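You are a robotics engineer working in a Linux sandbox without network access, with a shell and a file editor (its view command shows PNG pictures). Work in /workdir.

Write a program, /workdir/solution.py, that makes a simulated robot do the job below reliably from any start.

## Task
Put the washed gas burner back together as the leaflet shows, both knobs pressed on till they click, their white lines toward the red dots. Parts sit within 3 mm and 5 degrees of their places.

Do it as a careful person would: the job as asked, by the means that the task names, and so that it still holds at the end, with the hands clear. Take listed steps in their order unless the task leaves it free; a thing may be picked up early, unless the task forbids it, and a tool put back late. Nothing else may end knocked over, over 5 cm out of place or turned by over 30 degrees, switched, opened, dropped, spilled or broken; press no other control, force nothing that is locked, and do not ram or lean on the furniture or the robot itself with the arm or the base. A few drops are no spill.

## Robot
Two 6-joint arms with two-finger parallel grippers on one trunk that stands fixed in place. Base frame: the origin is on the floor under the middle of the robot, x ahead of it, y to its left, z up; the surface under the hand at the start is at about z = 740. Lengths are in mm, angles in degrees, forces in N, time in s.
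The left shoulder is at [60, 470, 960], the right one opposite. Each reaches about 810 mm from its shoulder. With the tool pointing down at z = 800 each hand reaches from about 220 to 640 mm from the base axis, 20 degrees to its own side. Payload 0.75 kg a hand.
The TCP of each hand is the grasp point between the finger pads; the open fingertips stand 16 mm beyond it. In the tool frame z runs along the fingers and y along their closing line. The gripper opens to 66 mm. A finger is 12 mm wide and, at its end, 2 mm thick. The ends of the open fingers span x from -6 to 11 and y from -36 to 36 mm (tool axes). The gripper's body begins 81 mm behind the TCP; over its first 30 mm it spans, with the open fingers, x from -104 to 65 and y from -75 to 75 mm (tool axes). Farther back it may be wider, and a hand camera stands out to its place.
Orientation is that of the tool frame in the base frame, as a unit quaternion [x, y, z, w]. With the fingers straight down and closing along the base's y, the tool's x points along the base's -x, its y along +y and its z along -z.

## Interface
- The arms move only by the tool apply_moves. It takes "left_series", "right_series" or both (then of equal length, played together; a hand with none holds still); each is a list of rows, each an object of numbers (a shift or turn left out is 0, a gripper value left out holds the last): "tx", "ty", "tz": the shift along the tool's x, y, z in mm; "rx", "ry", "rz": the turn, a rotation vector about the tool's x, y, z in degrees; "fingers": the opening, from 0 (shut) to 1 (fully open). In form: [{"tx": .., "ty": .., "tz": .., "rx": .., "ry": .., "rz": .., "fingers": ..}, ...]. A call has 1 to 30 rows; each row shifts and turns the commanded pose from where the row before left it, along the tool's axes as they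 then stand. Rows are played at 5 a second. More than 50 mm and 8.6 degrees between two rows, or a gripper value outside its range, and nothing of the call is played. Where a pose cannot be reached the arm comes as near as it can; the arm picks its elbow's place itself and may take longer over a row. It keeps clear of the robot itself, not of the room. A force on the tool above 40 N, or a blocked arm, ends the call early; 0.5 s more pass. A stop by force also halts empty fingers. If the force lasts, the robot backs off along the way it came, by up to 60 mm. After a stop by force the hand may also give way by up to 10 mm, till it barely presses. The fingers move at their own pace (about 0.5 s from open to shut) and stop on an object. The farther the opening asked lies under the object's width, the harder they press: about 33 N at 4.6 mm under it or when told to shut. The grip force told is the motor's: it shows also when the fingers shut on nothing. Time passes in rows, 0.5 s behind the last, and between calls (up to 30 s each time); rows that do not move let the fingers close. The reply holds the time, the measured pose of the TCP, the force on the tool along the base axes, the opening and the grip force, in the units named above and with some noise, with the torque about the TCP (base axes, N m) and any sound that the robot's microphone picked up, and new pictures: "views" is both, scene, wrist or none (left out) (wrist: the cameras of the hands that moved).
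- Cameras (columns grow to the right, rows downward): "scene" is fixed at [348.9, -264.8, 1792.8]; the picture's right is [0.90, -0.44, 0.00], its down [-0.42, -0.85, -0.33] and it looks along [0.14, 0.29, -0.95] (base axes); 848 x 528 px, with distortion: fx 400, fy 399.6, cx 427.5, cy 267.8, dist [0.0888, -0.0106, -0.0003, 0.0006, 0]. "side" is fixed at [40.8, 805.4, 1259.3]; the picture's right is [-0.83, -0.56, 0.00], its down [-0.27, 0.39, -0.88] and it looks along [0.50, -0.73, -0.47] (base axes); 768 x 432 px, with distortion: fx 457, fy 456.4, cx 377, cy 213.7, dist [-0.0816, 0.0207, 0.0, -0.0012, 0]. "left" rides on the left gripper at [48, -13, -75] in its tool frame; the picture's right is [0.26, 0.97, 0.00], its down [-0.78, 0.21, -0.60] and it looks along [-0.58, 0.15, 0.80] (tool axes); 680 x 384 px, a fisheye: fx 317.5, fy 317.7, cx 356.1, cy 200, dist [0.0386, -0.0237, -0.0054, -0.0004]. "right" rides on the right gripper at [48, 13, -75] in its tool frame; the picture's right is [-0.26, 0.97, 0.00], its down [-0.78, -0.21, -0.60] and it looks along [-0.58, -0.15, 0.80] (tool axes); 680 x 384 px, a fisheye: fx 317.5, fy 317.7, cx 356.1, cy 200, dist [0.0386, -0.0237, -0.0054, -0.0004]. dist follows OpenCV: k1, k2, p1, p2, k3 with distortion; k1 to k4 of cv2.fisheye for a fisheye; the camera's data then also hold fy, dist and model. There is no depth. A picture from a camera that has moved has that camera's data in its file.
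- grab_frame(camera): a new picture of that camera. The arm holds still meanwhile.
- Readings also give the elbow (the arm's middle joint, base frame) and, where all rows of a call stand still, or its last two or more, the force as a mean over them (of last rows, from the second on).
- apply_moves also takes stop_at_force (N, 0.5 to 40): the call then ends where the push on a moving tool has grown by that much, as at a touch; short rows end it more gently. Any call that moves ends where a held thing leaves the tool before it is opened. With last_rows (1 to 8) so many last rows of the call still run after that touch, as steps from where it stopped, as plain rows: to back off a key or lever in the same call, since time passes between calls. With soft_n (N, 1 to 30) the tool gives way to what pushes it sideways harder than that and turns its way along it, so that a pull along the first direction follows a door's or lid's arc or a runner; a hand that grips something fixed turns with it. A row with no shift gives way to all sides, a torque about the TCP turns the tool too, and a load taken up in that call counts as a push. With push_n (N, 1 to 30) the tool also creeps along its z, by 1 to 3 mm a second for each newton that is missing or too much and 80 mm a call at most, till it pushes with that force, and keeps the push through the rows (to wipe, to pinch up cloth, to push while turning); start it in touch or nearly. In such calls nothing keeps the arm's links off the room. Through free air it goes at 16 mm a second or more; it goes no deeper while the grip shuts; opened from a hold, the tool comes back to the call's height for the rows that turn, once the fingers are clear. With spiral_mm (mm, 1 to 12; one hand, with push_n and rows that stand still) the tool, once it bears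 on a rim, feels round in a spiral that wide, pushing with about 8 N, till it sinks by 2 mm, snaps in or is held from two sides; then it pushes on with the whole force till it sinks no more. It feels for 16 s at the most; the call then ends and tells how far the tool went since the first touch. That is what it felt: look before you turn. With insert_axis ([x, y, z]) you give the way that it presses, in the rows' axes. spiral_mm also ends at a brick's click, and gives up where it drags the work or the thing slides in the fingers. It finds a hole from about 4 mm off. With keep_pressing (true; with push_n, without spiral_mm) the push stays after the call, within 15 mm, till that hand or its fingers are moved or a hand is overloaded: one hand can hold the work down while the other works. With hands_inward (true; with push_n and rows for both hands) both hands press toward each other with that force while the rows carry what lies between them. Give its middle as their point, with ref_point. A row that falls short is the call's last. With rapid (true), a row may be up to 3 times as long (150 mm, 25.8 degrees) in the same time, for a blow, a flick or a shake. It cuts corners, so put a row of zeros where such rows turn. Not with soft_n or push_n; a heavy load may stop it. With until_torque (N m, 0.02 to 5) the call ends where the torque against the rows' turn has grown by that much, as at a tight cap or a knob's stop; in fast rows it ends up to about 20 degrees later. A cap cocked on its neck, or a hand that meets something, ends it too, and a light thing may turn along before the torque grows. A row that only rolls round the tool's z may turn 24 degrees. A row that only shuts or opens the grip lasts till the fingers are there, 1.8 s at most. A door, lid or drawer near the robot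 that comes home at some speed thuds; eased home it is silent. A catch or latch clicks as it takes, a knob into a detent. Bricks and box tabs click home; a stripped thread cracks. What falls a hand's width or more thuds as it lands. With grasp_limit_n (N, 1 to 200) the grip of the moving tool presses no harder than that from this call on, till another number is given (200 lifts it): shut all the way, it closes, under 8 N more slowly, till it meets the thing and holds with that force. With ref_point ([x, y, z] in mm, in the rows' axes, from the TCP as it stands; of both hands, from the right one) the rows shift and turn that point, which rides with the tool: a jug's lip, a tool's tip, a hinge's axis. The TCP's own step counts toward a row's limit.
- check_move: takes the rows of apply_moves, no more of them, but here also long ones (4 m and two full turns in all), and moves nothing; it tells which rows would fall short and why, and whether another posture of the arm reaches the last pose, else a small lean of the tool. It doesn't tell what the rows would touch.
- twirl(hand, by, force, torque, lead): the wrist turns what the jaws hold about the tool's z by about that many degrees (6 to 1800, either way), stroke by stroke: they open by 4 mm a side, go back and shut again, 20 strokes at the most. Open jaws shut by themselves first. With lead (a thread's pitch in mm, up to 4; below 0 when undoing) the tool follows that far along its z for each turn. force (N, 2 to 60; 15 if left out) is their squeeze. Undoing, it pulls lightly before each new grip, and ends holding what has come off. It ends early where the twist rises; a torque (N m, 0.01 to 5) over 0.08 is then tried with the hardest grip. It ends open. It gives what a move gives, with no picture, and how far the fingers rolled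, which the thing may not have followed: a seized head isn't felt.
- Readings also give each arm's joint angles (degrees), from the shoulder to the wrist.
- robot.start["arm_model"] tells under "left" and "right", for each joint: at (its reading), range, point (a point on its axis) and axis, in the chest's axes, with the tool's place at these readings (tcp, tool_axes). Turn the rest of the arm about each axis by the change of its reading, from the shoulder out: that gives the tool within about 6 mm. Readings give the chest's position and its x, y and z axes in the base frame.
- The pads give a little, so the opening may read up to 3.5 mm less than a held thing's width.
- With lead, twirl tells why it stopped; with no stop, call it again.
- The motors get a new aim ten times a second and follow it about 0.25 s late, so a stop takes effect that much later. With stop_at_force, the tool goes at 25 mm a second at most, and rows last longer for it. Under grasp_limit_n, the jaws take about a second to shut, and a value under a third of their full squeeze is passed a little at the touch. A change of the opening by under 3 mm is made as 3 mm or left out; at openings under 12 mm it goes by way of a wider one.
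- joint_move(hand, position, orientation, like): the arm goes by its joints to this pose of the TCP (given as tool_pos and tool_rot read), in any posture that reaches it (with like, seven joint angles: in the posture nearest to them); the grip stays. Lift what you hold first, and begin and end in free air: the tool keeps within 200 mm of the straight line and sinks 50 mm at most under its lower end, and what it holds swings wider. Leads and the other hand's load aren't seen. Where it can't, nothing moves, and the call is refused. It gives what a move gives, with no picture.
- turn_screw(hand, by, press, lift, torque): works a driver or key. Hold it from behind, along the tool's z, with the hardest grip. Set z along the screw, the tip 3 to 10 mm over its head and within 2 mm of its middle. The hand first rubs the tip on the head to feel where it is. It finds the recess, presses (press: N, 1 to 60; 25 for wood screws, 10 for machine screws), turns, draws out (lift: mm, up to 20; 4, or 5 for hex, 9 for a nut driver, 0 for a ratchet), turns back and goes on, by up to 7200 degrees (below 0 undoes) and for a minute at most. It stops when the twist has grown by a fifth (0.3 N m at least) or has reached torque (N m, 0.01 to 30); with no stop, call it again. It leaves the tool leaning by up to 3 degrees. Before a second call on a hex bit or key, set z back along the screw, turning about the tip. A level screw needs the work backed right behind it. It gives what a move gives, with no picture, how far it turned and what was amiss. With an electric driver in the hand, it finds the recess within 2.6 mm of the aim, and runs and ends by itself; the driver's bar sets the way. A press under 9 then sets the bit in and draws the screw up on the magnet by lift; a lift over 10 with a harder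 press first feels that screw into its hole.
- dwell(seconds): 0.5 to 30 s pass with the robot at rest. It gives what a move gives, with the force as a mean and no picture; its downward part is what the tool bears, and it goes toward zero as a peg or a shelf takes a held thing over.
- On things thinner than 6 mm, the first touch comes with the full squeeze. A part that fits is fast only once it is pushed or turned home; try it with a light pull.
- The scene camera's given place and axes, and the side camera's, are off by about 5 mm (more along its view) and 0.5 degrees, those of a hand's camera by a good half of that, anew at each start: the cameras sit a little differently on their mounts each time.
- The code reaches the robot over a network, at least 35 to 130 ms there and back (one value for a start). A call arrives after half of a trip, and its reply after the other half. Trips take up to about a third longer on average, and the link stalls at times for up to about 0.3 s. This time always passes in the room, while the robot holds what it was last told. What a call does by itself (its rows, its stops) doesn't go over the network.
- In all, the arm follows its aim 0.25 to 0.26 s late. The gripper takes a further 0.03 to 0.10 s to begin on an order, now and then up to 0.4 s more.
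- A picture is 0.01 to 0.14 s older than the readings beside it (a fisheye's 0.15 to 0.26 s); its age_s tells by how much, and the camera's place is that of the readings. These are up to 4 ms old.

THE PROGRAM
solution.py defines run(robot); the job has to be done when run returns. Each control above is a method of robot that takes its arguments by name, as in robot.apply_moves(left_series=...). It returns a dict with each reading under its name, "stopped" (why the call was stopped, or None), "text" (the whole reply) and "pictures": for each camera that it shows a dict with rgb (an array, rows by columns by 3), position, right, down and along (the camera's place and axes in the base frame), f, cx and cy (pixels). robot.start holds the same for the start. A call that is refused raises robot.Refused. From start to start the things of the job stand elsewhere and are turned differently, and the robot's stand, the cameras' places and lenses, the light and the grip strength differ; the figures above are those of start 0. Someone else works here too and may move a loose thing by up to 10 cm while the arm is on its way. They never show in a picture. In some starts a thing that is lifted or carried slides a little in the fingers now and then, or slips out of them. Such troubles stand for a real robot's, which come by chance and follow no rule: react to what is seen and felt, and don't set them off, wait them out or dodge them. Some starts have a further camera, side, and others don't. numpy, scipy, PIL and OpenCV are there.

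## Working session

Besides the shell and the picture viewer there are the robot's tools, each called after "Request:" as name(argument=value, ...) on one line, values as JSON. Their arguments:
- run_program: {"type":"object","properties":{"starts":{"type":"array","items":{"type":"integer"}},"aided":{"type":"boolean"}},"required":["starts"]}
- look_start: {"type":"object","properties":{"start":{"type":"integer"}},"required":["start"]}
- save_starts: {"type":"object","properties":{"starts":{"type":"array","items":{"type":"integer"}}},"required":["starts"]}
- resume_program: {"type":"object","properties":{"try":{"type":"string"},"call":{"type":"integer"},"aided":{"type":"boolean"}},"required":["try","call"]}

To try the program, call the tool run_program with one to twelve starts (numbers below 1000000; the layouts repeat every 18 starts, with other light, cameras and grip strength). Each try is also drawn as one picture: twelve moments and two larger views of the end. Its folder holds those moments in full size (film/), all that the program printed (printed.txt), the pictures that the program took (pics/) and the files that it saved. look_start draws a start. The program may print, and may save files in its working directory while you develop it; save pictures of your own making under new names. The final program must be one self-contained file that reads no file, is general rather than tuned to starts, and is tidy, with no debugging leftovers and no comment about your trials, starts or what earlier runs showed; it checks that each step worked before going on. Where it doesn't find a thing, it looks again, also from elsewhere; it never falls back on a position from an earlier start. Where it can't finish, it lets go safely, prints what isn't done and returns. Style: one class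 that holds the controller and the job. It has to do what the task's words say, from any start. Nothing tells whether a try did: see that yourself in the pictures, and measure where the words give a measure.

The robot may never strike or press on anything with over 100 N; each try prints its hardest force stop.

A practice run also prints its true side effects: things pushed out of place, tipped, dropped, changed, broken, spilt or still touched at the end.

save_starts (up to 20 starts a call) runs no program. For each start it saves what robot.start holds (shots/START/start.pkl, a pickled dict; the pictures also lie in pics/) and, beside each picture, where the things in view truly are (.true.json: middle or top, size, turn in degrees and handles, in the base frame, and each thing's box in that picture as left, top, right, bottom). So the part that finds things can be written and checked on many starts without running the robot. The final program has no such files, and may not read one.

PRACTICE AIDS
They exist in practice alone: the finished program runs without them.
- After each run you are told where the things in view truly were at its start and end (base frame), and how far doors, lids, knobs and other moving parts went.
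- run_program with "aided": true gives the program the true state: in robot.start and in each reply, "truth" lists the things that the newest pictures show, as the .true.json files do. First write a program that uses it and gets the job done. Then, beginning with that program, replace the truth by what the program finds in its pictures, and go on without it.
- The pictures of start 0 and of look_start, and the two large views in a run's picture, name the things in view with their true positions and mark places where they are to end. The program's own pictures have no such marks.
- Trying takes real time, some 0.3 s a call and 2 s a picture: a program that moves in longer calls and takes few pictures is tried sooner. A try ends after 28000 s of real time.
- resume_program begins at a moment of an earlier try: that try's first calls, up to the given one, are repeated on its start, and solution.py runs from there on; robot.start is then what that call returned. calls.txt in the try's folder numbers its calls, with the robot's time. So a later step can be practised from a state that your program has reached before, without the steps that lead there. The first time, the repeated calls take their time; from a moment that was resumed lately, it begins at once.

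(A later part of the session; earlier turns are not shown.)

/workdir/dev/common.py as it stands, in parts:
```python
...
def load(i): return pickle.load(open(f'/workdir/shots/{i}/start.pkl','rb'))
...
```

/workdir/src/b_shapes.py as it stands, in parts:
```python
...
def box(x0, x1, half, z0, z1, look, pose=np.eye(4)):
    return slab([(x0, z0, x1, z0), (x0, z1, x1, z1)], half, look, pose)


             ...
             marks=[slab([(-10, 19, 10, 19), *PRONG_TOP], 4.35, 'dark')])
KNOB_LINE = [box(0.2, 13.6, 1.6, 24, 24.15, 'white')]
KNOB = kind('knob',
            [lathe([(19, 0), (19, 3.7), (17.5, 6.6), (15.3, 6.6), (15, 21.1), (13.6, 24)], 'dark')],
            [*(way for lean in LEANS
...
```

```bash
cd /workdir; sed -n 520,1060p src/d_job.py; cat src/e_run.py
```

```text
        self.state[24:] = *pose[:3, 3], heading(pose)
        self.prior = self.state.copy(), np.linalg.inv(self.cov)

    def _find_fixtures(self, picture):
        x, y = self.state[24:26]
        stances = shift(0, 0, TABLE) @ turn('z', np.arange(-15, 16, 3))
        self.trays = []
        for side in (1, -1):
            _, pose = scan(picture, TRAY, stances, (x - 20, y + side * 310), (130, 120), 5, 1)[0]
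            self.trays.append(fit(picture, TRAY, pose, spread([8, 8, 0.1, 0.1, 0.1, 2]),
                                  others=[(BASE_BODY, self.base)]).pose)
        stances = shift(0, 0, TABLE + 2) @ turn('z', np.arange(-24, 25, 3))
        merit, pose = scan(picture, LEAFLET, stances, (x + 230, y), (80, 200), 8, 1)[0]
        self.leaflet = pose if merit > 0.4 else shift(x + 190, y, TABLE)

    def _sightings(self, part, picture, centre, extent, count):
        """Likely poses of a part within a rectangle, best first; known things are passed over."""
        kind, places = part.kind, []
        for other in self.parts:
            if other.known and other is not part:
                picture = without(picture, apply(other.pose, other.kind.points))
        for level in (TRAY_FLOOR, PLATE)[:1 + part.dropped]:
            for stances in [kind.upright, *kind.fallen * part.dropped]:
                shape = kind.marks if stances is kind.upright else kind.shape
                found = scan(picture, shape, shift(0, 0, level) @ stances, centre, extent, 3, 9)
                places += [(merit, level, pose) for merit, pose in found]
        poses = [self._grounded(kind, pose)
                 for _, level, pose in sorted(places, key=lambda place: -place[0])
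                 if abs(self._floor(middle(kind, pose)[None])[0] - level) < 10
                 and self._vacant(part, pose)]
        return poses[:count]

    def _vacant(self, part, pose):
        """Whether a part could be at a pose, as nothing else is known to be there."""
        taken = [(apply(self.base, GAS_INLET[0].points).mean(0), 45),
                 *((middle(other.kind, other.pose), 15)
                   for other in self.parts if other is not part and other.known)]
        spot = middle(part.kind, pose)
        return (abs(spot[1] - self.state[25]) < WORK_WIDTH
                and all(np.linalg.norm((spot - at)[:2]) > room for at, room in taken))

    def _survey(self, picture):
        """Takes a first guess at each part's place from the scene camera."""
        for kind, count, tray in STOCK:
            centre = self.trays[tray][:2, 3] + (50, 0)
            for _ in range(count):
                part = Record(kind=kind, seat=None, known=True, dropped=False, touched=False,
                              inspected=False, clicked=False, line_seen=False,
                              spurned=np.zeros((2, kind.grasps.size // 16)))
                poses = self._sightings(part, picture, centre, (230, 200), 1)
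                self._suppose(part, poses[0] if poses else self.trays[tray])
                part.home = part.pose
                self.parts.append(part)

    @staticmethod
    def _suppose(part, pose, propped=False):
        """Gives a part a rough pose. A prong in its holder hangs a little to its arm's side."""
        sigmas = [5, 5, 0.7, 0.3, 0.3, 8]
        if propped:
            pose, sigmas = shift(0, 0, 5) @ pose, [5, 5, 6, 10, 10, 10]
        elif part.kind is PRONG and tilt(pose) < 1:
            pose, sigmas = pose @ shift(0, 0, 0.4) @ turn('y', -2.3), [5, 5, 0.7, 1, 1, 8]
        elif part.kind is CAP or tilt(pose) > 1:
            sigmas = [5, 5, 0.7, 2, 2, 8]
        part.pose, part.cov = pose, spread(sigmas, level_axes(part.kind, pose))

    def _seek(self, part, pictures, centre, extent):
        """Gives a part the pose about a place that the pictures bear out best, if there is one."""
        best, part.known = (0.68, part.pose, part.cov), False
        poses = [pose for picture in pictures
                 for pose in self._sightings(part, picture, centre, (extent, extent), 5)]
        for pose, propped in product(poses + [part.pose] * part.dropped, range(1 + part.dropped)):
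            self._suppose(part, pose, propped)
            scores, spots = zip(*((self._measure(part, picture), middle(part.kind, part.pose))
                                  for picture in pictures))
            discord = max(np.linalg.norm(spots[-1] - spots[0]) - 2.5, 0)
            score = np.mean(scores) - 0.015 * discord - 0.08 * propped - 0.03 * (tilt(pose) > 1)
            if score > best[0] and self._vacant(part, part.pose):
                best, part.known = (score, part.pose, part.cov), True
        _, part.pose, part.cov = best
        say('sought', part.kind.name, part.known, best[0], middle(part.kind, part.pose), part.pose[:3, 2])  #D

    def _take_stock(self, picture, centre, wanted):
        """Measures the tray and the loose parts about a place, and seeks those that have gone."""
        nearest = int(np.argmin([np.linalg.norm(tray[:2, 3] - centre) for tray in self.trays]))
        for sigma in (10, 45):
            cov = spread([sigma, sigma, 0.3, 0.1, 0.1, 1.5])
            result = hunt(picture, TRAY, self.trays[nearest], cov, self._screens(TRAY))
            say('tray', result.quality, result.count, (result.pose - self.trays[nearest])[:2, 3])  #D
            if result.quality > 0.6 + sigma / 200 and result.count > 70:
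                self.trays[nearest] = result.pose
                break
        near = [part for part in self.parts if part.seat is None and part is not wanted
                and np.linalg.norm(part.pose[:2, 3] - centre) < 110]
        near = [wanted, *(part for part in near if self._in_view(part, picture))]
        for part in near:
            part.known = (part.known or not part.dropped) and self._measure(part, picture) > 0
        for part in near:
            if not part.known:
                part.dropped |= wanted.dropped
                self._seek(part, [picture], centre, 130)
            part.inspected |= part.known
            if part.known and not part.touched and tilt(part.pose) < 8:
                standing = shift(part.pose[:3, 3]) @ turn('z', heading(part.pose))
                part.home = self._grounded(part.kind, standing)

    def _in_view(self, part, picture):
        """Whether the picture would show enough of a part at its pose to measure it."""
        points = outline(picture, part.kind.shape, part.pose, 3, self._screens(part)).points
        uv = project(picture, apply(between(picture.pose, part.pose), points))
        return pixel(picture.free, uv).sum() > 28

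    def _places(self, part):
        """Where to look for a part: where it was, where the scene camera suggests, then all over."""
        yield part.pose
        centre = self.state[24:26]
        for _ in range(1 if part.dropped else 2):
            poses = self._sightings(part, self._overview(), centre, (330, WORK_WIDTH), 20)
            for _ in range(4):
                if poses:
                    yield poses[0]
                    poses = [pose for pose in poses if np.hypot(*(pose - poses[0])[:2, 3]) > 60]
            part.dropped = True
        for y, x in product((150, 300, 450, 0, -150, -300, -450), (340, 500, 660)):
            yield self._grounded(part.kind, shift(x, centre[1] + y, 0))

    def _locate(self, part):
        """Finds a part with a hand's camera, and measures it and what stands around it.

        How a dropped part lies is settled by two close looks, from above and from aslant.
        """
        kind = part.kind
        for pose in self._places(part):
            for attempt in range(3):
                wide, centre = part.dropped and not attempt, middle(kind, pose)[:2]
                standing = kind is PRONG and tilt(pose) < 20 and not part.dropped
                picture = self._look_at(part, pose, SLANTS[0] if standing else np.abs(pose[2, :3]),
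                                        wide)
                if picture is None:
                    break
                self._take_stock(picture, centre, part)
                if not part.known:
                    break
                pose, found = part.pose, middle(kind, part.pose)[:2]
                if np.linalg.norm(found - centre) < 45 and not wide:
                    if part.dropped:
                        pictures = filter(None, [picture, self._look_at(part, pose, SLANTS[0])])
                        self._seek(part, list(pictures), found, 24)
                    if part.known:
                        part.dropped = False
                        return
        raise DeadEnd(f'the {kind.name} is nowhere to be seen')

    # ----------------------------------------------------------------------------------- planning

    def _handling(self, part, grasps, pose, lift, graze=0):
        """For each arm, the cost of each grasp of a part at a pose from which it is lifted.

        At a high cost the hand may graze its surroundings so deeply.
        """
        kind, points = part.kind, self._obstacles(part, pose)
        points = points[np.linalg.norm(points - pose[:3, 3], axis=1) < 280]
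        tools = pose @ grasps
        backs = shift([[(0, 0, -hold.approach)] for hold in kind.holds])
        stages = np.array([tools, tools @ backs, shift(0, 0, lift) @ tools])
        costs = np.array([strain(self._joints(arm, stages)).max(0) for arm in self.arms])
        costs += (tilt(tools @ OVER) / 50) ** 2
        for row, hold in enumerate(kind.holds):
            headroom = self._headroom(tools[row], hold.opening) + 3
            costs[:, row, headroom < 0.5] = np.inf
            which = costs[:, row].min(0) < np.inf
            if which.any():
                gaps = np.min([clearance(stage[row, which], points, hold.width, hold.opening)
                               for stage in stages] + [headroom[which]], 0)
                crowding = 4 * ramp(gaps, 16, 2.5) ** 2 + 10 * np.maximum(2.5 - gaps, 0)
                costs[:, row, which] += np.where(gaps > 0.5 - graze, crowding, np.inf)
        return costs

    def _station(self, part, pose, lift=HOVER):
        """What it costs each arm with each grasp to bring a part to a pose, and to take it again.

        A round part may arrive at any spin, so a held one gets the spin that suits its hand.
        """
        kind, grasps, arm = part.kind, part.kind.grasps.copy(), self._holder(part)
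        if arm:
            row, column = divmod(part.grasp, len(kind.spins))
            grasps[row] = kind.spins @ np.linalg.inv(part.grip @ kind.spins[column])
        taking = putting = self._handling(part, grasps, pose, lift)
        if kind not in KEYED:
            putting = np.broadcast_to(taking.min(2, keepdims=True), taking.shape)
            if arm:
                pose = pose @ kind.spins[taking[arm.index, row].argmin()] @ kind.spins[column].T
        return Record(pose=pose, taking=taking.reshape(2, -1), putting=putting.reshape(2, -1))

    def _rests(self, part):
        """The stations at which a part can be set down, on the emptiest spot of each tray."""
        kind, around = part.kind, cKDTree(self._obstacles(part)[:, :2])
        grid = np.array(list(product(range(-120, 121, 15), range(-90, 91, 15), [0])))
        stances = [] if kind is PRONG else list(turn('z', range(0, 360 if kind is KNOB else 1, 45)))
        if kind in (TUBE, PRONG):
            stances += [stance for fallen in kind.fallen[:2] for stance in fallen[::2]]
        poses = [part.home] if kind is PRONG else []
        for tray in self.trays:
            gaps = around.query(apply(tray, grid)[:, :2])[0] - (kind.high - kind.low).max() / 2
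            best = np.argmax(np.minimum(gaps, 55) - np.linalg.norm(grid, axis=1) / 8)
            if gaps[best] > 5:
                spot = tray @ shift(grid[best])
                poses += [self._grounded(kind, spot @ stance) for stance in stances]
        return [self._station(part, pose) for pose in poses]

    @staticmethod
    def _standoff(arm, tools, back=STANDOFF):
        return shift(0, SIDES[arm.name] * 60, 0) @ tools @ shift(0, 0, -back)

    def _pass_table(self, kind):
        """For each left and right grasp, the cost of holding a part with both, and its pose then."""
        if kind.name not in self.pass_tables:
            grasps = kind.grasps.reshape(-1, 4, 4)
            poses = np.tile(MEETING, (1500, 1, 1))
            poses[:, :3, :3] = Rotation.random(len(poses), random_state=0).as_matrix()
            poses = poses @ shift(-kind.middle)
            left, right = (np.array([self._meeting_strain(arm, poses @ grasp) for grasp in grasps])
                           for arm in self.arms)
            best = np.array([(row + right).argmin(1) for row in left])
            costs = np.take_along_axis(left, best, 1) + np.take_along_axis(right, best.T, 1).T
            gaps = np.zeros(costs.shape)
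            for k, grasp in enumerate(grasps):
                hold = kind.holds[k // len(kind.spins)]
                hand = apply(grasp, hand_points(hold.width + 6))
                others = np.flatnonzero((costs[k] < np.inf) | (costs[:, k] < np.inf))
                rows = others // len(kind.spins)
                for width, opening in {(other.width, other.opening) for other in kind.holds}:
                    some = others[[kind.holds[row].width == width for row in rows]]
                    if len(some):
                        gaps[k, some] = np.min([
                            clearance(grasps[some] @ shift(0, 0, -back), hand, width, opening)
                            for back in (0, 40)], 0)
            gaps = np.minimum(gaps, gaps.T)
            costs += np.where(gaps > 6, 4 * ramp(gaps, 25, 6) ** 2, np.inf)
            self.pass_tables[kind.name] = Record(costs=costs, poses=poses, best=best)
        return self.pass_tables[kind.name]

    def _meeting_strain(self, arm, tools):
        """How awkward it is to hold a part for the other hand; each has to keep to its side."""
        costs = np.full(len(tools), np.inf, np.float32)
        fair = (tools[:, 1, 2] * SIDES[arm.name] < -0.35) & (tools[:, 2, 2] < 0.2)
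        stages = np.array([tools[fair], self._standoff(arm, tools[fair])])
        costs[fair] = strain(self._joints(arm, stages)).max(0) / 2
        return costs

    def _plan(self, part, seat):
        """The next move on the cheapest way to a seat: to pick, put, pass or set down the part."""
        kind, arm = part.kind, self._holder(part)
        tolls, risks = (np.repeat(column, len(kind.spins)) + part.spurned
                        for column in zip(*((hold.toll, hold.risk) for hold in kind.holds)))
        if not arm:
            poses = [part.pose, part.pose @ OTHER_END][:1 + (kind is TUBE and tilt(part.pose) > 45)]
            picking = [self._handling(part, kind.grasps, pose, 35, 3).reshape(2, -1) + risks
                       for pose in poses]
        goal = self._station(part, self.base @ seat, kind.entry + HOVER)
        rests, passing = [], np.full((1, 1), np.inf)
        for effort, bearable in enumerate((9, 9 if kind is PRONG else 35, np.inf)):
            if effort == 1 and kind is not PRONG:
                rests = self._rests(part)
            if effort == 2:
                passing = self._pass_table(kind).costs
            onward = goal.putting + tolls
            for _ in range(4 if rests else 3):
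                taking = onward + risks
                passes = np.array([passing + taking[1], passing.T + taking[0]])
                options = np.array(np.broadcast_arrays(
                    goal.putting + tolls, passes.min(2) + REGRASP,
                    *(rest.putting + (rest.taking + taking).min() + REGRASP for rest in rests)))
                onward = options.min(0)
            if arm:
                choices = options[:, arm.index, part.grasp]
                choices[0] = np.inf if self._blind(part) else choices[0]
            cost = (choices if arm else picking + onward).min()
            if cost < bearable:
                break
        else:
            raise DeadEnd(f'no grasp takes the {kind.name} to its place')
        if not arm:
            end, hand, grasp = np.unravel_index((picking + onward).argmin(), np.shape(picking))
            return Record(act=self._pick, arm=self.arms[hand], grasp=grasp, pose=poses[end],
                          cost=cost)
        choice = choices.argmin()
        if choice == 1:
            grasp, table = passes[arm.index, part.grasp].argmin(), self._pass_table(kind)
            pose = table.poses[table.best[(part.grasp, grasp)[::SIDES[arm.name]]]]
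            return Record(act=self._pass, arm=self._other(arm), grasp=grasp, pose=pose, cost=cost)
        act, station = (self._set_down, rests[choice - 2]) if choice else (self._put, goal)
        return Record(act=act, arm=arm, grasp=part.grasp, pose=station.pose, cost=cost)

    def _spurn(self, part, move):
        """Makes the grasp of a move that went wrong, and those like it, dearer in later plans."""
        grasps = part.kind.grasps.reshape(-1, 4, 4)
        apart = untwist(between(grasps[move.grasp], grasps)) / (15, 15, 15, 25, 25, 25)
        part.spurned[move.arm.index] += 4 * np.exp(-np.sum(apart ** 2, 1))

    def _choose(self, kind, seat):
        """The loose part of a kind that is left on the plate, or else the easiest to fit."""
        def cost(part):
            try:
                return self._plan(part, seat).cost
            except Setback:
                return np.inf

        loose = [part for part in self.parts if part.kind is kind and part.seat is None]
        for part in loose:
            if part.dropped:
                self._locate(part)
        loose = [part for part in loose if middle(kind, part.pose)[2] > PLATE] or loose
        return min(loose, key=cost) if len(loose) > 1 else loose[0]

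    # ----------------------------------------------------------------------------------- handling

    def _close_on(self, arm, part, grasp):
        """Brings the open fingers from before a part to one of its grasps and shuts them."""
        kind = part.kind
        hold = kind.holds[grasp // len(kind.spins)]
        goal = part.pose @ kind.grasps.reshape(-1, 4, 4)[grasp]
        self._move(arm, shift(0, 0, 2) @ goal @ shift(0, 0, 10 - hold.approach))
        miss = self._creep(arm, goal, PAD[:3, 3], goal[:3, 2])[-1] @ goal[:3, :3]
        closed = np.hypot(*miss[:2]) < 4.5 and -4.5 < miss[2] < 7
        if closed:
            self._play(arm, [], 0, rest=3)
            closed = max(hold.width - 4.5, 0.4 * hold.width) < arm.opening < hold.width + 2.5
            say('closed', arm.opening, hold.width)  #D
        if not closed:
            self._withdraw(arm, hold, hold.approach)
            raise Setback(f'the fingers did not close on the {kind.name}')
        slip = untwist(between(self._tool(arm), goal)) * (1, 0, 1, 0, 1, 0)
        part.grip = twist(slip) @ between(goal, part.pose)
        part.grasp, part.hold, part.touched, arm.held = grasp, hold, True, part

    def _withdraw(self, arm, hold, distance):
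        """Eases off, opens the fingers and draws them straight back."""
        arm.held = None
        with suppress(Halt):
            self._play(arm, [arm.joints + lags(arm.name, arm.joints)[0] + arm.bias])
        self._play(arm, [], hold.opening, rest=2)
        self._move(arm, self._tool(arm) @ shift(0, 0, -distance))

    def _pick(self, part, move):
        arm, kind = move.arm, part.kind
        row, column = divmod(move.grasp, len(kind.spins))
        hold, part.pose = kind.holds[row], move.pose
        self._park(self._other(arm))
        goal = part.pose @ kind.grasps[row, column] @ shift(0, 0, -hold.approach)
        self._travel(arm, goal, hold.opening)
        if not self._measure(part, self._look(arm)):
            raise Setback(f'the {kind.name} is no longer where it was')
        if (np.linalg.norm(untwist(between(move.pose, part.pose)).reshape(2, 3), axis=1) > 7).any():
            return
        self._close_on(arm, part, move.grasp)
        start = self._tool(arm)
        if tilt(part.pose) < 20 and (kind is PRONG or part.pose[2, 3] > PLATE - 10):
            self._creep(arm, shift(0, 0, 18) @ start, part.grip[:3, 3], -DOWN)
        self._move(arm, shift(0, 0, 35) @ start)
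        self._measure_held(arm, self._look(arm))

    def _pass(self, part, move):
        taker, giver, kind = move.arm, self._other(move.arm), part.kind
        self._travel(giver, move.pose @ np.linalg.inv(part.grip))
        self._measure_held(giver, self._look(giver))
        row, column = divmod(move.grasp, len(kind.spins))
        goal, hold = part.pose @ kind.grasps[row, column], part.hold
        self._travel(taker, self._standoff(taker, goal), kind.holds[row].opening)
        leaver = taker
        try:
            self._move(taker, goal @ shift(0, 0, -max(kind.holds[row].approach, 45)))
            picture = self._look(taker)
            mask_fingers(picture, between(self._tool(giver), picture.pose), giver.opening)
            part.pose = self._tool(giver) @ part.grip
            part.cov = spread([3, 3, 3, 2, 2, 2], shift(kind.middle))
            self._measure(part, picture)
            self._close_on(taker, part, move.grasp)
            giver.held, leaver = None, giver
            self._withdraw(giver, hold, STANDOFF)
        finally:
            self._move(leaver, self._standoff(leaver, self._tool(leaver), 10))
            self._park(leaver)
        self._measure_held(taker, self._look(taker))

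    def _set_down(self, part, move):
        arm = move.arm
        self._travel(arm, shift(0, 0, HOVER) @ move.pose @ np.linalg.inv(part.grip))
        self._measure_held(arm, self._look(arm))
        goal = shift(DOWN) @ move.pose @ np.linalg.inv(part.grip)
        self._creep(arm, goal, part.grip[:3, 3], DOWN, lambda ahead: 5)
        self._withdraw(arm, part.hold, part.hold.approach)
        self._suppose(part, move.pose)
        self._locate(part)

    def _put(self, part, move):
        """Lowers the part into its seat; where it bears on a rim, lifts it and tries close by."""
        arm, kind, planned = move.arm, part.kind, part.grip
        seat, hover, misses = between(self.base, move.pose), kind.entry + HOVER, []

        def force(ahead):
            guided = 4 < ahead < kind.guided - kind.release
            return 5.5 if not guided else 30 if kind is KNOB else 10

        self._travel(arm, shift(0, 0, hover) @ move.pose @ np.linalg.inv(part.grip))
        while not part.clicked:
            if len(misses) == 10:
                raise Setback(f'the {kind.name} does not go in')
            place = self._sight(arm) @ seat
            if np.linalg.norm(untwist(between(planned, part.grip))[3:]) > 7 or self._blind(part):
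                return
            doubt = 2 * place[:2, :3] @ part.cov[:3, :3] @ place[:2, :3].T + np.eye(2)
            aim = likeliest(doubt * (1 + 0.3 * len(misses)), misses)
            goal = shift(*aim, 0) @ place @ np.linalg.inv(part.grip)
            self._move(arm, shift(0, 0, hover) @ goal)
            goal = shift(0, 0, kind.release) @ goal
            track = self._creep(arm, goal, part.grip[:3, 3], DOWN, force)
            height = track[-1, 2] + kind.release
            say('inserted', len(misses), aim, untwist(between(place, part.pose)), part.clicked)  #D
            if part.clicked or kind is not KNOB and height < kind.guided:
                self._sight(arm)
                if part.clicked or self._sits(part, seat, kind.guided):
                    break
            misses.append(aim + track[np.argmax(track[:, 2] < track[-1, 2] + 2), :2])
            with suppress(Halt):
                self._move(arm, shift(0, 0, hover - height) @ self._tool(arm))
        self._withdraw(arm, part.hold, part.hold.approach)
        if not self._confirm(part, seat, self._look(arm)):
            raise Setback(f'the {kind.name} is not seen on its seat')

    @staticmethod
    def _blind(part):
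        """Whether the part is a knob whose white line did not show at the last look."""
        return part.kind is KNOB and not part.line_seen

    def _sight(self, arm):
        """Measures the base and the held part in one picture. Returns the base's pose in it."""
        picture = self._look(arm)
        base = self._measure_base(picture)
        self._measure_held(arm, picture)
        return self.base if base is None else base

    # -------------------------------------------------------------------------------- the whole job

    def _prepare(self):
        """Finds everything from afar, calibrates both arms, then inspects the parts from close by."""
        self._forget()
        picture = self._overview()
        self._find_base(picture)
        self._find_fixtures(picture)
        self._survey(picture)
        seen = self.base
        for arm in self.arms[::-1]:
            self._calibrate(arm)
        say('state', self.state)  #D
        fix = self.scene_fix = self.base @ np.linalg.inv(seen)
        self.trays, self.leaflet = [fix @ pose for pose in self.trays], fix @ self.leaflet
        for part in self.parts:
            part.pose, part.home = fix @ part.pose, fix @ part.home
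        for part in self.parts:
            with suppress(Setback):
                if not part.inspected:
                    self._locate(part)
        checkpoint(self, 'prepared')  #D

    def _fit_part(self, kind, seat):
        """Brings a part of a kind to a seat, and starts afresh after each setback."""
        patience = 12
        while True:
            part, move = next((arm.held for arm in self.arms if arm.held), None), None
            try:
                if part is None:
                    part = self._choose(kind, seat)
                    self._locate(part)
                    if part.touched and self._sits(part, seat, kind.guided):
                        self._confirm(part, seat)
                for moves_left in range(12, -1, -1):
                    if part.clicked and part.seat is None:
                        self._give_up_on(part, seat)
                    if part.seat is not None:
                        return
                    if not moves_left:
                        raise Setback(f'the {kind.name} keeps shifting in the hand')
                    move = self._plan(part, seat)
                    say('MOVE', kind.name, move.act.__name__, move.arm.name, move.cost, move.grasp, tilt(kind.grasps.reshape(-1, 4, 4)[move.grasp] @ turn('x', 180)), 'q', move.arm.joints)  #D
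                    move.act(part, move)
            except Setback as setback:
                say('SETBACK', setback)  #D
                patience -= setback.weight
                if patience <= 0:
                    raise
                if move is not None:
                    self._spurn(part, move)

    def _give_up_on(self, part, seat):
        """Leaves a knob as it is: once it has clicked, it can't be pulled off to try again."""
        arm = self._holder(part)
        if arm:
            self._withdraw(arm, part.hold, part.hold.approach)
        part.seat = seat
        self.flaws.append('a knob has clicked on, but it is not seen to point at its red dot')

    def _assemble(self):
        """Fits the parts in their order, then makes sure that the loose ones on top still sit."""
        for kind, seat in STEPS[self.done:]:
            self._fit_part(kind, seat)
            self.done += 1
            checkpoint(self, self.done - 1)  #D
        for part in self.parts:
            if part.kind in (CAP, PRONG):
                seat, part.seat = part.seat, None
                if not self._confirm(part, seat):
                    self._fit_part(part.kind, seat)

    def _clear_away(self):
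        """Sets down whatever is still held, and takes the hands away."""
        for arm in self.arms:
            part = arm.held
            with suppress(Setback):
                if part:
                    rest = min(self._rests(part), key=lambda at: at.putting[arm.index, part.grasp])
                    self._set_down(part, Record(arm=arm, pose=rest.pose))
        for arm in 2 * self.arms:
            with suppress(Setback):
                self._park(arm)

    def run(self):
        try:
            try:
                self._prepare()
            except Setback:
                self._prepare()
            self._assemble()
        except Setback as setback:
            left = [part.kind.name for part in self.parts if part.seat is None]
            self.flaws.append(f'{setback}; not fitted: {", ".join(left) or "any part"}')
        self._clear_away()
        print(f'Not done: {"; ".join(self.flaws)}.' if self.flaws else 'The burner is assembled.')
def run(robot):
    BurnerJob(robot).run()
```

```bash
cd /workdir; python - <<'E'
import re
p='src/b_shapes.py'; s=open(p).read()
s=s.replace("[(19, 0), (19, 3.7), (17.5, 6.6), (15.3, 6.6), (15, 21.1), (13.6, 24)]","[(19, 0), (19, 4), (17, 7.2), (14.8, 7.2), (15, 21.1), (12.8, 24)]")
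s=s.replace("box(0.2, 13.6, 1.6, 24, 24.15, 'white')","box(0.2, 12.8, 1.6, 24, 24.15, 'white')")
open(p,'w').write(s)
E
cat dev/t_held.py; cd dev; time python /tmp/h5.py knob
```

```text
"""t_held.py VARIANT [kinds] : chains _measure_held over the recorded pictures; writes /tmp/held_VARIANT_k.pkl"""
from held import *
import multiprocessing as mp
def chains(run,kinds):
    out=[]; open_={}
    for d in pickle.load(open(run,'rb')):
        if kinds and d['kind'].split()[-1] not in kinds: continue
        J=restore(d['state']); p=J.arms[d['arm']].held; c=open_.get(d['arm'])
        if c and c[-1]['kind']==d['kind'] and np.allclose(c[-1]['after'],p.grip): c.append(d)
        else: open_[d['arm']]=[d]; out.append(open_[d['arm']])
    return out
def work(a):
    run,kinds,variant=a; res=[]
    for c in chains(run,kinds):
        prev=None
        for k,d in enumerate(c[:5]):
            J,arm,pic=setup(d); p=arm.held; K=p.kind
            rows=[i for i,h in enumerate(K.holds) if np.allclose(h.tool,p.hold.tool,atol=1e-3)]
            if not rows: break
            p.hold=K.holds[rows[0]]; p.grasp=rows[0]*len(K.spins)+p.grasp%len(K.spins)
            if prev: p.grip,p.grasp,p.cov=prev
            p.fresh=prev is None
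            before=p.grip; notes=[]; lib.say=lambda *a: notes.append(a)
            if variant=='old': p.grip=d['after']
            else: MEASURE(J,arm,pic)
            prev=p.grip,p.grasp,p.cov
            res.append(dict(run=d['run'],n=d['n'],k=k,kind=d['kind'],arm=d['arm'],grasp=p.grasp,before=before,grip=p.grip,err=error(d,p.grip),err0=error(d,before),notes=notes,near=np.linalg.norm((J._tool(arm)-J.base)[:2,3])<190 and J._tool(arm)[2,3]<960))
    return res
MEASURE=BurnerJob._measure_held
def run(variant,kinds=(),measure=None):
    global MEASURE
    if measure: MEASURE=measure
    cv2.setNumThreads(1)
    with mp.Pool(2) as P: R=sum(P.map(work,[(f,kinds,variant) for f in sorted(glob.glob('/workdir/dev/data/*.held'))],1),[])
    pickle.dump(R,open(f'/tmp/held_{variant}.pkl','wb')); return R
def offsets():
    R=pickle.load(open('/tmp/held_old.pkl','rb')); off={}
    for key in {(r['run'],r['arm'],r['near']) for r in R}:
        E=np.array([r['err'][:3] for r in R if (r['run'],r['arm'],r['near'])==key]); off[key]=np.nanmedian(E,0)
    return off
def report(R,verbose=True):
    off=offsets()
    for kind in sorted({r['kind'] for r in R}):
        S=[r for r in R if r['kind']==kind and np.isfinite(r['err'][0])]
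        E=np.array([r['err']-np.r_[off[r['run'],r['arm'],r['near']],0,0] for r in S]); near=np.array([r['near'] for r in S])
        bad=(np.hypot(E[:,0],E[:,1])>np.where(near,3.2,6))|(np.abs(E[:,2])>np.where(near,3.5,6))|(np.abs(E[:,3])>4)|(np.abs(E[:,4])>3.2)
        print(kind,len(S),'near',near.sum(),'rms near',np.sqrt((E[near]**2).mean(0)),'all',np.sqrt((E**2).mean(0)),'bad',bad.sum(),'near',(bad&near).sum())
        if verbose:
            for r,e in zip(np.array(S)[bad],E[bad]):
                mv=untwist(np.linalg.inv(PAD)@r['grip']@np.linalg.inv(r['before'])@PAD)
                print('   ',r['run'][-3:],r['n'],r['k'],r['grasp'],'N' if r['near'] else ' ',e.round(1),'moved',mv.round(1),[np.round(x,2).tolist() for x in r['notes'][-1][1:4]] if r['notes'] else '')
if __name__=='__main__':
    report(run(sys.argv[1],sys.argv[2:]))
knob 139 near 77 rms near [0.88 1.13 1.17 1.23 0.97] all [ 1.01  1.01  1.12  1.27 23.64] bad 16 near 3
    rt1 1039 0 317   [-0.7 -1.   0.   0.7 78.7] moved [ 0.1  0.1  0.1 -0.  -0.1 -0.1] [0, 0.75, 182]
    rt1 1042 1 317   [  1.3  -1.1  -1.3  -1.6 119.9] moved [-0.7 -0.1  2.3  0.   1.5 -0. ] [5, 0.8, 177]
    rt1 1063 0 128   [-0.4 -1.  -0.4  2.1  9.7] moved [ -2.1  -0.5  -1.3  19.3  -1.4 120.2] [4, 0.87, 167]
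    t10 886 0 569   [  1.2  -0.4  -0.9  -0.8 -55.8] moved [-0.1  0.   0.2  0.  -0.5  0. ] [0, 1.0, 94]
    t10 889 1 569   [ -0.7   0.6  -1.7   0.8 -85. ] moved [ 0.  -0.2 -0.   0.2  0.2  0.1] [16, 0.94, 93]
    t10 910 0 111   [  3.4   1.   -4.9  -2.  104. ] moved [   1.3    0.5    3.3    3.1   -1.9 -123. ] [4, 0.83, 159]
    t14 988 0 506   [  -0.1    1.4    1.1   -0.1 -114.4] moved [ 0.8  0.2 -1.2  0.1  0.8 -0.2] [7, 0.78, 135]
    t14 991 1 506   [ 4.1 -2.1 -0.5  0.4 42.4] moved [ 0.  -0.  -0.  -0.   0.1  0.1] [1, 0.91, 135]
    t14 1014 2 506   [ 3.8 -2.  -1.3 -0.2 31.1] moved [-0.   0.2  0.   0.  -0.  -0. ] [4, 0.9, 135]
    t14 1034 0 42   [-2.8 -0.3 -0.1 -2.  31.5] moved [ 2.1 -0.6 -0.1  0.8  0.9 -0. ] [14, 0.9, 126]
    182 810 0 474   [  0.1   0.2  -0.4   0.4 -86.3] moved [-1.8 -0.1 -0.5 -0.1 -0.9 -0.2] [1, 0.96, 146]
    182 813 1 474   [  -1.1   -0.6   -0.7    0.3 -106. ] moved [-0.1  0.   0.1  0.1  0.3  0.2] [0, 0.93, 144]
    182 835 0 81   [ 2.3 -1.   0.2 -4.5 14.7] moved [  0.6   0.4   2.6   8.2  -4.2 -41.1] [14, 0.83, 145]
    184 1327 2 117 N [ 3.2 -0.7 -4.  -1.9  2.4] moved [ 2.4  1.1 -2.1 -1.3 -9.2 -1.8] [16, 0.74, 149]
    184 1338 3 117 N [ 3.4  0.2 -4.7 -0.5  2.3] moved [ 0.2 -0.1 -0.  -0.1 -0.8  0.4] [15, 0.75, 150]
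    184 1358 4 117 N [ 3.2 -1.1 -4.4  2.8  1.4] moved [-0.  -0.  -0.1 -0.  -0.3  0.4] [14, 0.75, 152]
real	0m43.072s
user	1m12.119s
sys	0m1.031s
```

```bash
cd /workdir/dev; cat hv.py; echo ----; cat hv2.py; echo ---; cat held.py; ls data
```

```text
"""hv.py VARIANT run:n ... : before (yellow) / after (green) of held measurements"""
import sys
from held import *
R=pickle.load(open(f'/tmp/held_{sys.argv[1]}.pkl','rb')); ims=[]; cache={}
for a in sys.argv[2:]:
    r,n=a.split(':'); n=int(n)
    x=[x for x in R if x['run'].endswith(r) and x['n']==n][0]
    if x['run'] not in cache: cache={x['run']:load_held(x['run'])}
    d=[d for d in cache[x['run']] if d['n']==n][0]
    J,arm,pic=setup(d); p=arm.held; tool=J._tool(arm)
    im=show(pic,[],2); overlay(im,pic,p.kind.shape,tool@x['before'],2,(255,255,0)); overlay(im,pic,p.kind.shape,tool@x['grip'],2,(0,255,0))
    im=(im[0:700,380:1080] if p.kind is PRONG else im[60:560,460:960]).copy(); im=cv2.resize(im,(660,660)); cv2.putText(im,f'{r}:{n}',(4,14),0,0.5,(255,255,255),1); ims.append(im)
save('f',tile(ims,3))
----
"""hv2.py VARIANT run:n ... : refit overlay with folds"""
import sys
from held import *
R=pickle.load(open(f'/tmp/held_{sys.argv[1]}.pkl','rb')); ims=[]; cache={}
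for a in sys.argv[2:]:
    r,n=a.split(':'); n=int(n)
    x=[x for x in R if x['run'].endswith(r) and x['n']==n][0]
    if x['run'] not in cache: cache={x['run']:load_held(x['run'])}
    d=[d for d in cache[x['run']] if d['n']==n][0]
    J,arm,pic=setup(d); p=arm.held; tool=J._tool(arm)
    f=fit(pic,p.kind.shape,tool@x['grip'],np.eye(6)*1e-6,None,J._screens(p),(1.5,),True)
    z=2 if p.kind is PRONG else 4
    im=show(pic,[f],z)
    im=(im[0:700,380:1080] if p.kind is PRONG else im[220:940,1060:1780]).copy(); im=cv2.resize(im,(660,660)); cv2.putText(im,f'{r}:{n} {x["err"].round(1)}',(4,14),0,0.5,(255,255,255),1); ims.append(im)
save('f',tile(ims,3))
---
from replay import *
TRUE=dict(knob='gas knob')
def restore(b):
    J=BurnerJob.__new__(BurnerJob); J.__dict__.update(thaw(b))
    for p in J.parts:
        if p.spurned.shape[1]!=p.kind.grasps.size//16: p.spurned=np.zeros((2,p.kind.grasps.size//16))
    return J
def true_state(run,L):
    ch=pickle.load(open(rundir(run)+'/check.pkl','rb')); J=restore(list(ch.values())[-1][1])
    B,_=true_things(L[0][2]['truth'])
    if B is None: B=[true_things(r['truth'])[0] for _,_,r in L if r.get('truth') and true_things(r['truth'])[0] is not None][0]
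    first,w=J.prior; first=first.copy(); w=w.copy(); first[24:27]=B[:3,3]; w[24,24]=w[25,25]=w[26,26]=10
    first[27]=heading(B); w[27,27]=10
    J.prior=first,w; J._adjust(); J._adjust()
    return J.state
def build(run):
    L=runlog(run); st=true_state(run,L); out=[]
    for d in pickle.load(open(f'/workdir/dev/data/{run}.pkl','rb')):
        if d['what']!='held': continue
        J=restore(d['state']); arm=J.arms[d['arm']]; r=L[d['n']][2]
        cam=forward(arm.name,arm.joints+st[arm.joint_slots])@arm.mount@twist(st[arm.camera_slots])
        est=cam@np.linalg.inv(J._mount(arm))@d['after']; m=middle(arm.held.kind,est)
        T=[t for t in r['truth'] if t['name']==TRUE.get(d['kind'],d['kind'])]
        t=min(T,key=lambda t:np.linalg.norm(np.array(t['centre'])-m)) if T else None
        if t and np.linalg.norm(np.array(t['centre'])-m)>25: t=None
        out.append(dict(d,run=run,shot=r['pictures'][arm.name],truth=t,world=cam@np.linalg.inv(J._mount(arm))))
    pickle.dump(out,open(f'/workdir/dev/data/{run}.held','wb'))
def load_held(pat='*'):
    return [d for f in sorted(glob.glob(f'/workdir/dev/data/{pat}.held')) for d in pickle.load(open(f,'rb'))]
def setup(d):
    J=restore(d['state']); arm=J.arms[d['arm']]
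    shot=thawpics(dict(pictures=dict(a=d['shot'])))['pictures']['a']
    pic=develop(shot,d['pic_pose']); mask_fingers(pic,J._mount(arm),arm.opening); pic.arm,pic.joints=arm,arm.joints
    return J,arm,pic
def error(d,grip):
    t=d['truth']; k=[k for k in KINDS.values() if k.name==d['kind']][0]
    if not t: return np.full(5,np.nan)
    T=d['world']@grip; e=middle(k,T)-t['centre']
    yaw=np.degrees(np.arctan2(T[1,0],T[0,0]))+(-90 if k is KNOB else 0)
    tl=float(tilt(T)); tt=t['tilt']
    if k is TUBE and abs(180-tt-tl)<abs(tt-tl): tt=180-tt
    return np.r_[e,tl-tt,(yaw-t['yaw']+180)%360-180 if k in KEYED and abs(T[2,0])<.8 else 0]
if __name__=='__main__':
    for f in sorted(glob.glob('/workdir/dev/data/*.pkl')):
        if not os.path.exists(f[:-3]+'held'): build(os.path.basename(f)[:-4]); print(f)
020_start1.held
020_start1.pkl
020_start10.held
020_start10.pkl
020_start13.held
020_start13.pkl
020_start14.held
020_start14.pkl
021_start180.held
021_start180.pkl
021_start182.held
021_start182.pkl
021_start183.held
021_start183.pkl
021_start184.held
021_start184.pkl
021_start185.held
021_start185.pkl
021_start187.held
021_start187.pkl
021_start189.held
021_start189.pkl
021_start192.held
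021_start192.pkl
021_start197.held
021_start197.pkl
```

```bash
cd /workdir/dev; python hv.py b 184:1327 184:1338 184:1358; python - <<'E'
import pickle,numpy as np
R=pickle.load(open('/tmp/held_b.pkl','rb'))
for r in R:
    if r['run'].endswith('184') and 1290<r['n']<1380: print(r['n'],r['k'],r['err'].round(1),r['notes'][-1][1:4],[(round(h[0],2),round(h[1],2),h[2],round(h[3],1)) for h in r['notes'][-1][4]])
E
```

```text
1301 0 [ 5.6 -3.7  2.   1.2 -0.6] (1, np.float64(0.835820895522388), 134) [(np.float64(0.78), np.float64(0.82), 134, np.float64(0.8)), (np.float64(0.79), np.float64(0.84), 134, np.float64(0.9)), (np.float64(0.45), np.float64(0.49), 130, np.float64(1.7)), (np.float64(0.42), np.float64(0.48), 130, np.float64(1.5)), (np.float64(0.73), np.float64(0.8), 134, np.float64(1.0)), (np.float64(0.76), np.float64(0.82), 132, np.float64(0.9)), (np.float64(0.77), np.float64(0.83), 132, np.float64(0.9)), (np.float64(0.77), np.float64(0.82), 133, np.float64(0.9)), (np.float64(0.77), np.float64(0.82), 132, np.float64(0.9)), (np.float64(0.28), np.float64(0.31), 144, np.float64(1.6)), (np.float64(0.28), np.float64(0.32), 149, np.float64(2.4)), (np.float64(0.26), np.float64(0.32), 147, np.float64(2.5)), (np.float64(0.26), np.float64(0.32), 148, np.float64(2.6)), (np.float64(0.2), np.float64(0.22), 156, np.float64(4.1)), (np.float64(0.52), np.float64(0.54), 125, np.float64(8.1)), (np.float64(0.57), np.float64(0.58), 127, np.float64(3.6)), (np.float64(0.63), np.float64(0.66), 128, np.float64(3.8))]
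1304 1 [ 2.  -1.1  0.5 -1.3 -0. ] (5, np.float64(0.8387096774193549), 155) [(np.float64(0.67), np.float64(0.68), 156, np.float64(0.7)), (np.float64(0.7), np.float64(0.71), 158, np.float64(0.7)), (np.float64(0.47), np.float64(0.54), 153, np.float64(1.8)), (np.float64(0.83), np.float64(0.84), 155, np.float64(0.9)), (np.float64(0.82), np.float64(0.83), 154, np.float64(0.9)), (np.float64(0.83), np.float64(0.84), 155, np.float64(0.9)), (np.float64(0.83), np.float64(0.83), 155, np.float64(0.9)), (np.float64(0.83), np.float64(0.83), 155, np.float64(0.9)), (np.float64(0.83), np.float64(0.83), 155, np.float64(0.9)), (np.float64(0.83), np.float64(0.84), 152, np.float64(0.9)), (np.float64(0.24), np.float64(0.28), 156, np.float64(2.4)), (np.float64(0.29), np.float64(0.31), 160, np.float64(2.7)), (np.float64(0.27), np.float64(0.31), 163, np.float64(3.9)), (np.float64(0.26), np.float64(0.31), 165, np.float64(4.1)), (np.float64(0.71), np.float64(0.74), 133, np.float64(5.7)), (np.float64(0.71), np.float64(0.74), 134, np.float64(5.8)), (np.float64(0.71), np.float64(0.74), 136, np.float64(5.7))]
1327 2 [ 5.6 -2.6 -4.4 -1.9  2.4] (16, np.float64(0.7449664429530202), 149) [(np.float64(0.46), np.float64(0.52), 155, np.float64(0.8)), (np.float64(0.46), np.float64(0.49), 158, np.float64(0.8)), (np.float64(0.38), np.float64(0.42), 149, np.float64(2.7)), (np.float64(0.39), np.float64(0.41), 152, np.float64(1.9)), (np.float64(0.42), np.float64(0.44), 156, np.float64(1.4)), (np.float64(0.49), np.float64(0.52), 158, np.float64(0.7)), (np.float64(0.46), np.float64(0.5), 157, np.float64(0.7)), (np.float64(0.47), np.float64(0.48), 159, np.float64(0.7)), (np.float64(0.47), np.float64(0.49), 158, np.float64(1.0)), (np.float64(0.31), np.float64(0.37), 161, np.float64(2.0)), (np.float64(0.3), np.float64(0.39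), 157, np.float64(2.9)), (np.float64(0.29), np.float64(0.35), 158, np.float64(2.9)), (np.float64(0.25), np.float64(0.29), 161, np.float64(3.6)), (np.float64(0.29), np.float64(0.33), 161, np.float64(3.5)), (np.float64(0.69), np.float64(0.71), 152, np.float64(5.3)), (np.float64(0.71), np.float64(0.73), 151, np.float64(5.2)), (np.float64(0.73), np.float64(0.74), 149, np.float64(5.3))]
1338 3 [ 5.8 -1.8 -5.  -0.5  2.3] (15, np.float64(0.7533333333333333), 150) [(np.float64(0.42), np.float64(0.43), 148, np.float64(0.3)), (np.float64(0.36), np.float64(0.38), 149, np.float64(0.3)), (np.float64(0.39), np.float64(0.43), 150, np.float64(1.7)), (np.float64(0.47), np.float64(0.5), 153, np.float64(1.9)), (np.float64(0.4), np.float64(0.41), 149, np.float64(1.1)), (np.float64(0.38), np.float64(0.41), 149, np.float64(0.4)), (np.float64(0.41), np.float64(0.43), 151, np.float64(0.9)), (np.float64(0.46), np.float64(0.48), 155, np.float64(1.1)), (np.float64(0.44), np.float64(0.46), 153, np.float64(1.2)), (np.float64(0.42), np.float64(0.45), 154, np.float64(1.3)), (np.float64(0.41), np.float64(0.43), 151, np.float64(1.6)), (np.float64(0.31), np.float64(0.35), 158, np.float64(3.7)), (np.float64(0.34), np.float64(0.36), 158, np.float64(3.8)), (np.float64(0.32), np.float64(0.34), 156, np.float64(3.8)), (np.float64(0.71), np.float64(0.74), 150, np.float64(4.0)), (np.float64(0.72), np.float64(0.75), 150, np.float64(4.0)), (np.float64(0.69), np.float64(0.74), 150, np.float64(4.1))]
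1358 4 [ 5.6 -3.  -4.8  2.8  1.4] (14, np.float64(0.75), 152) [(np.float64(0.42), np.float64(0.47), 148, np.float64(0.2)), (np.float64(0.42), np.float64(0.46), 149, np.float64(0.1)), (np.float64(0.25), np.float64(0.28), 145, np.float64(1.7)), (np.float64(0.5), np.float64(0.55), 152, np.float64(2.0)), (np.float64(0.61), np.float64(0.62), 150, np.float64(2.4)), (np.float64(0.46), np.float64(0.51), 148, np.float64(0.6)), (np.float64(0.48), np.float64(0.52), 154, np.float64(1.0)), (np.float64(0.53), np.float64(0.56), 153, np.float64(1.3)), (np.float64(0.43), np.float64(0.47), 148, np.float64(2.0)), (np.float64(0.43), np.float64(0.47), 154, np.float64(1.1)), (np.float64(0.26), np.float64(0.31), 155, np.float64(3.0)), (np.float64(0.34), np.float64(0.35), 155, np.float64(3.8)), (np.float64(0.35), np.float64(0.36), 155, np.float64(3.8)), (np.float64(0.37), np.float64(0.38), 154, np.float64(3.7)), (np.float64(0.72), np.float64(0.75), 152, np.float64(3.9)), (np.float64(0.71), np.float64(0.74), 149, np.float64(3.8)), (np.float64(0.58), np.float64(0.61), 145, np.float64(4.4))]
```

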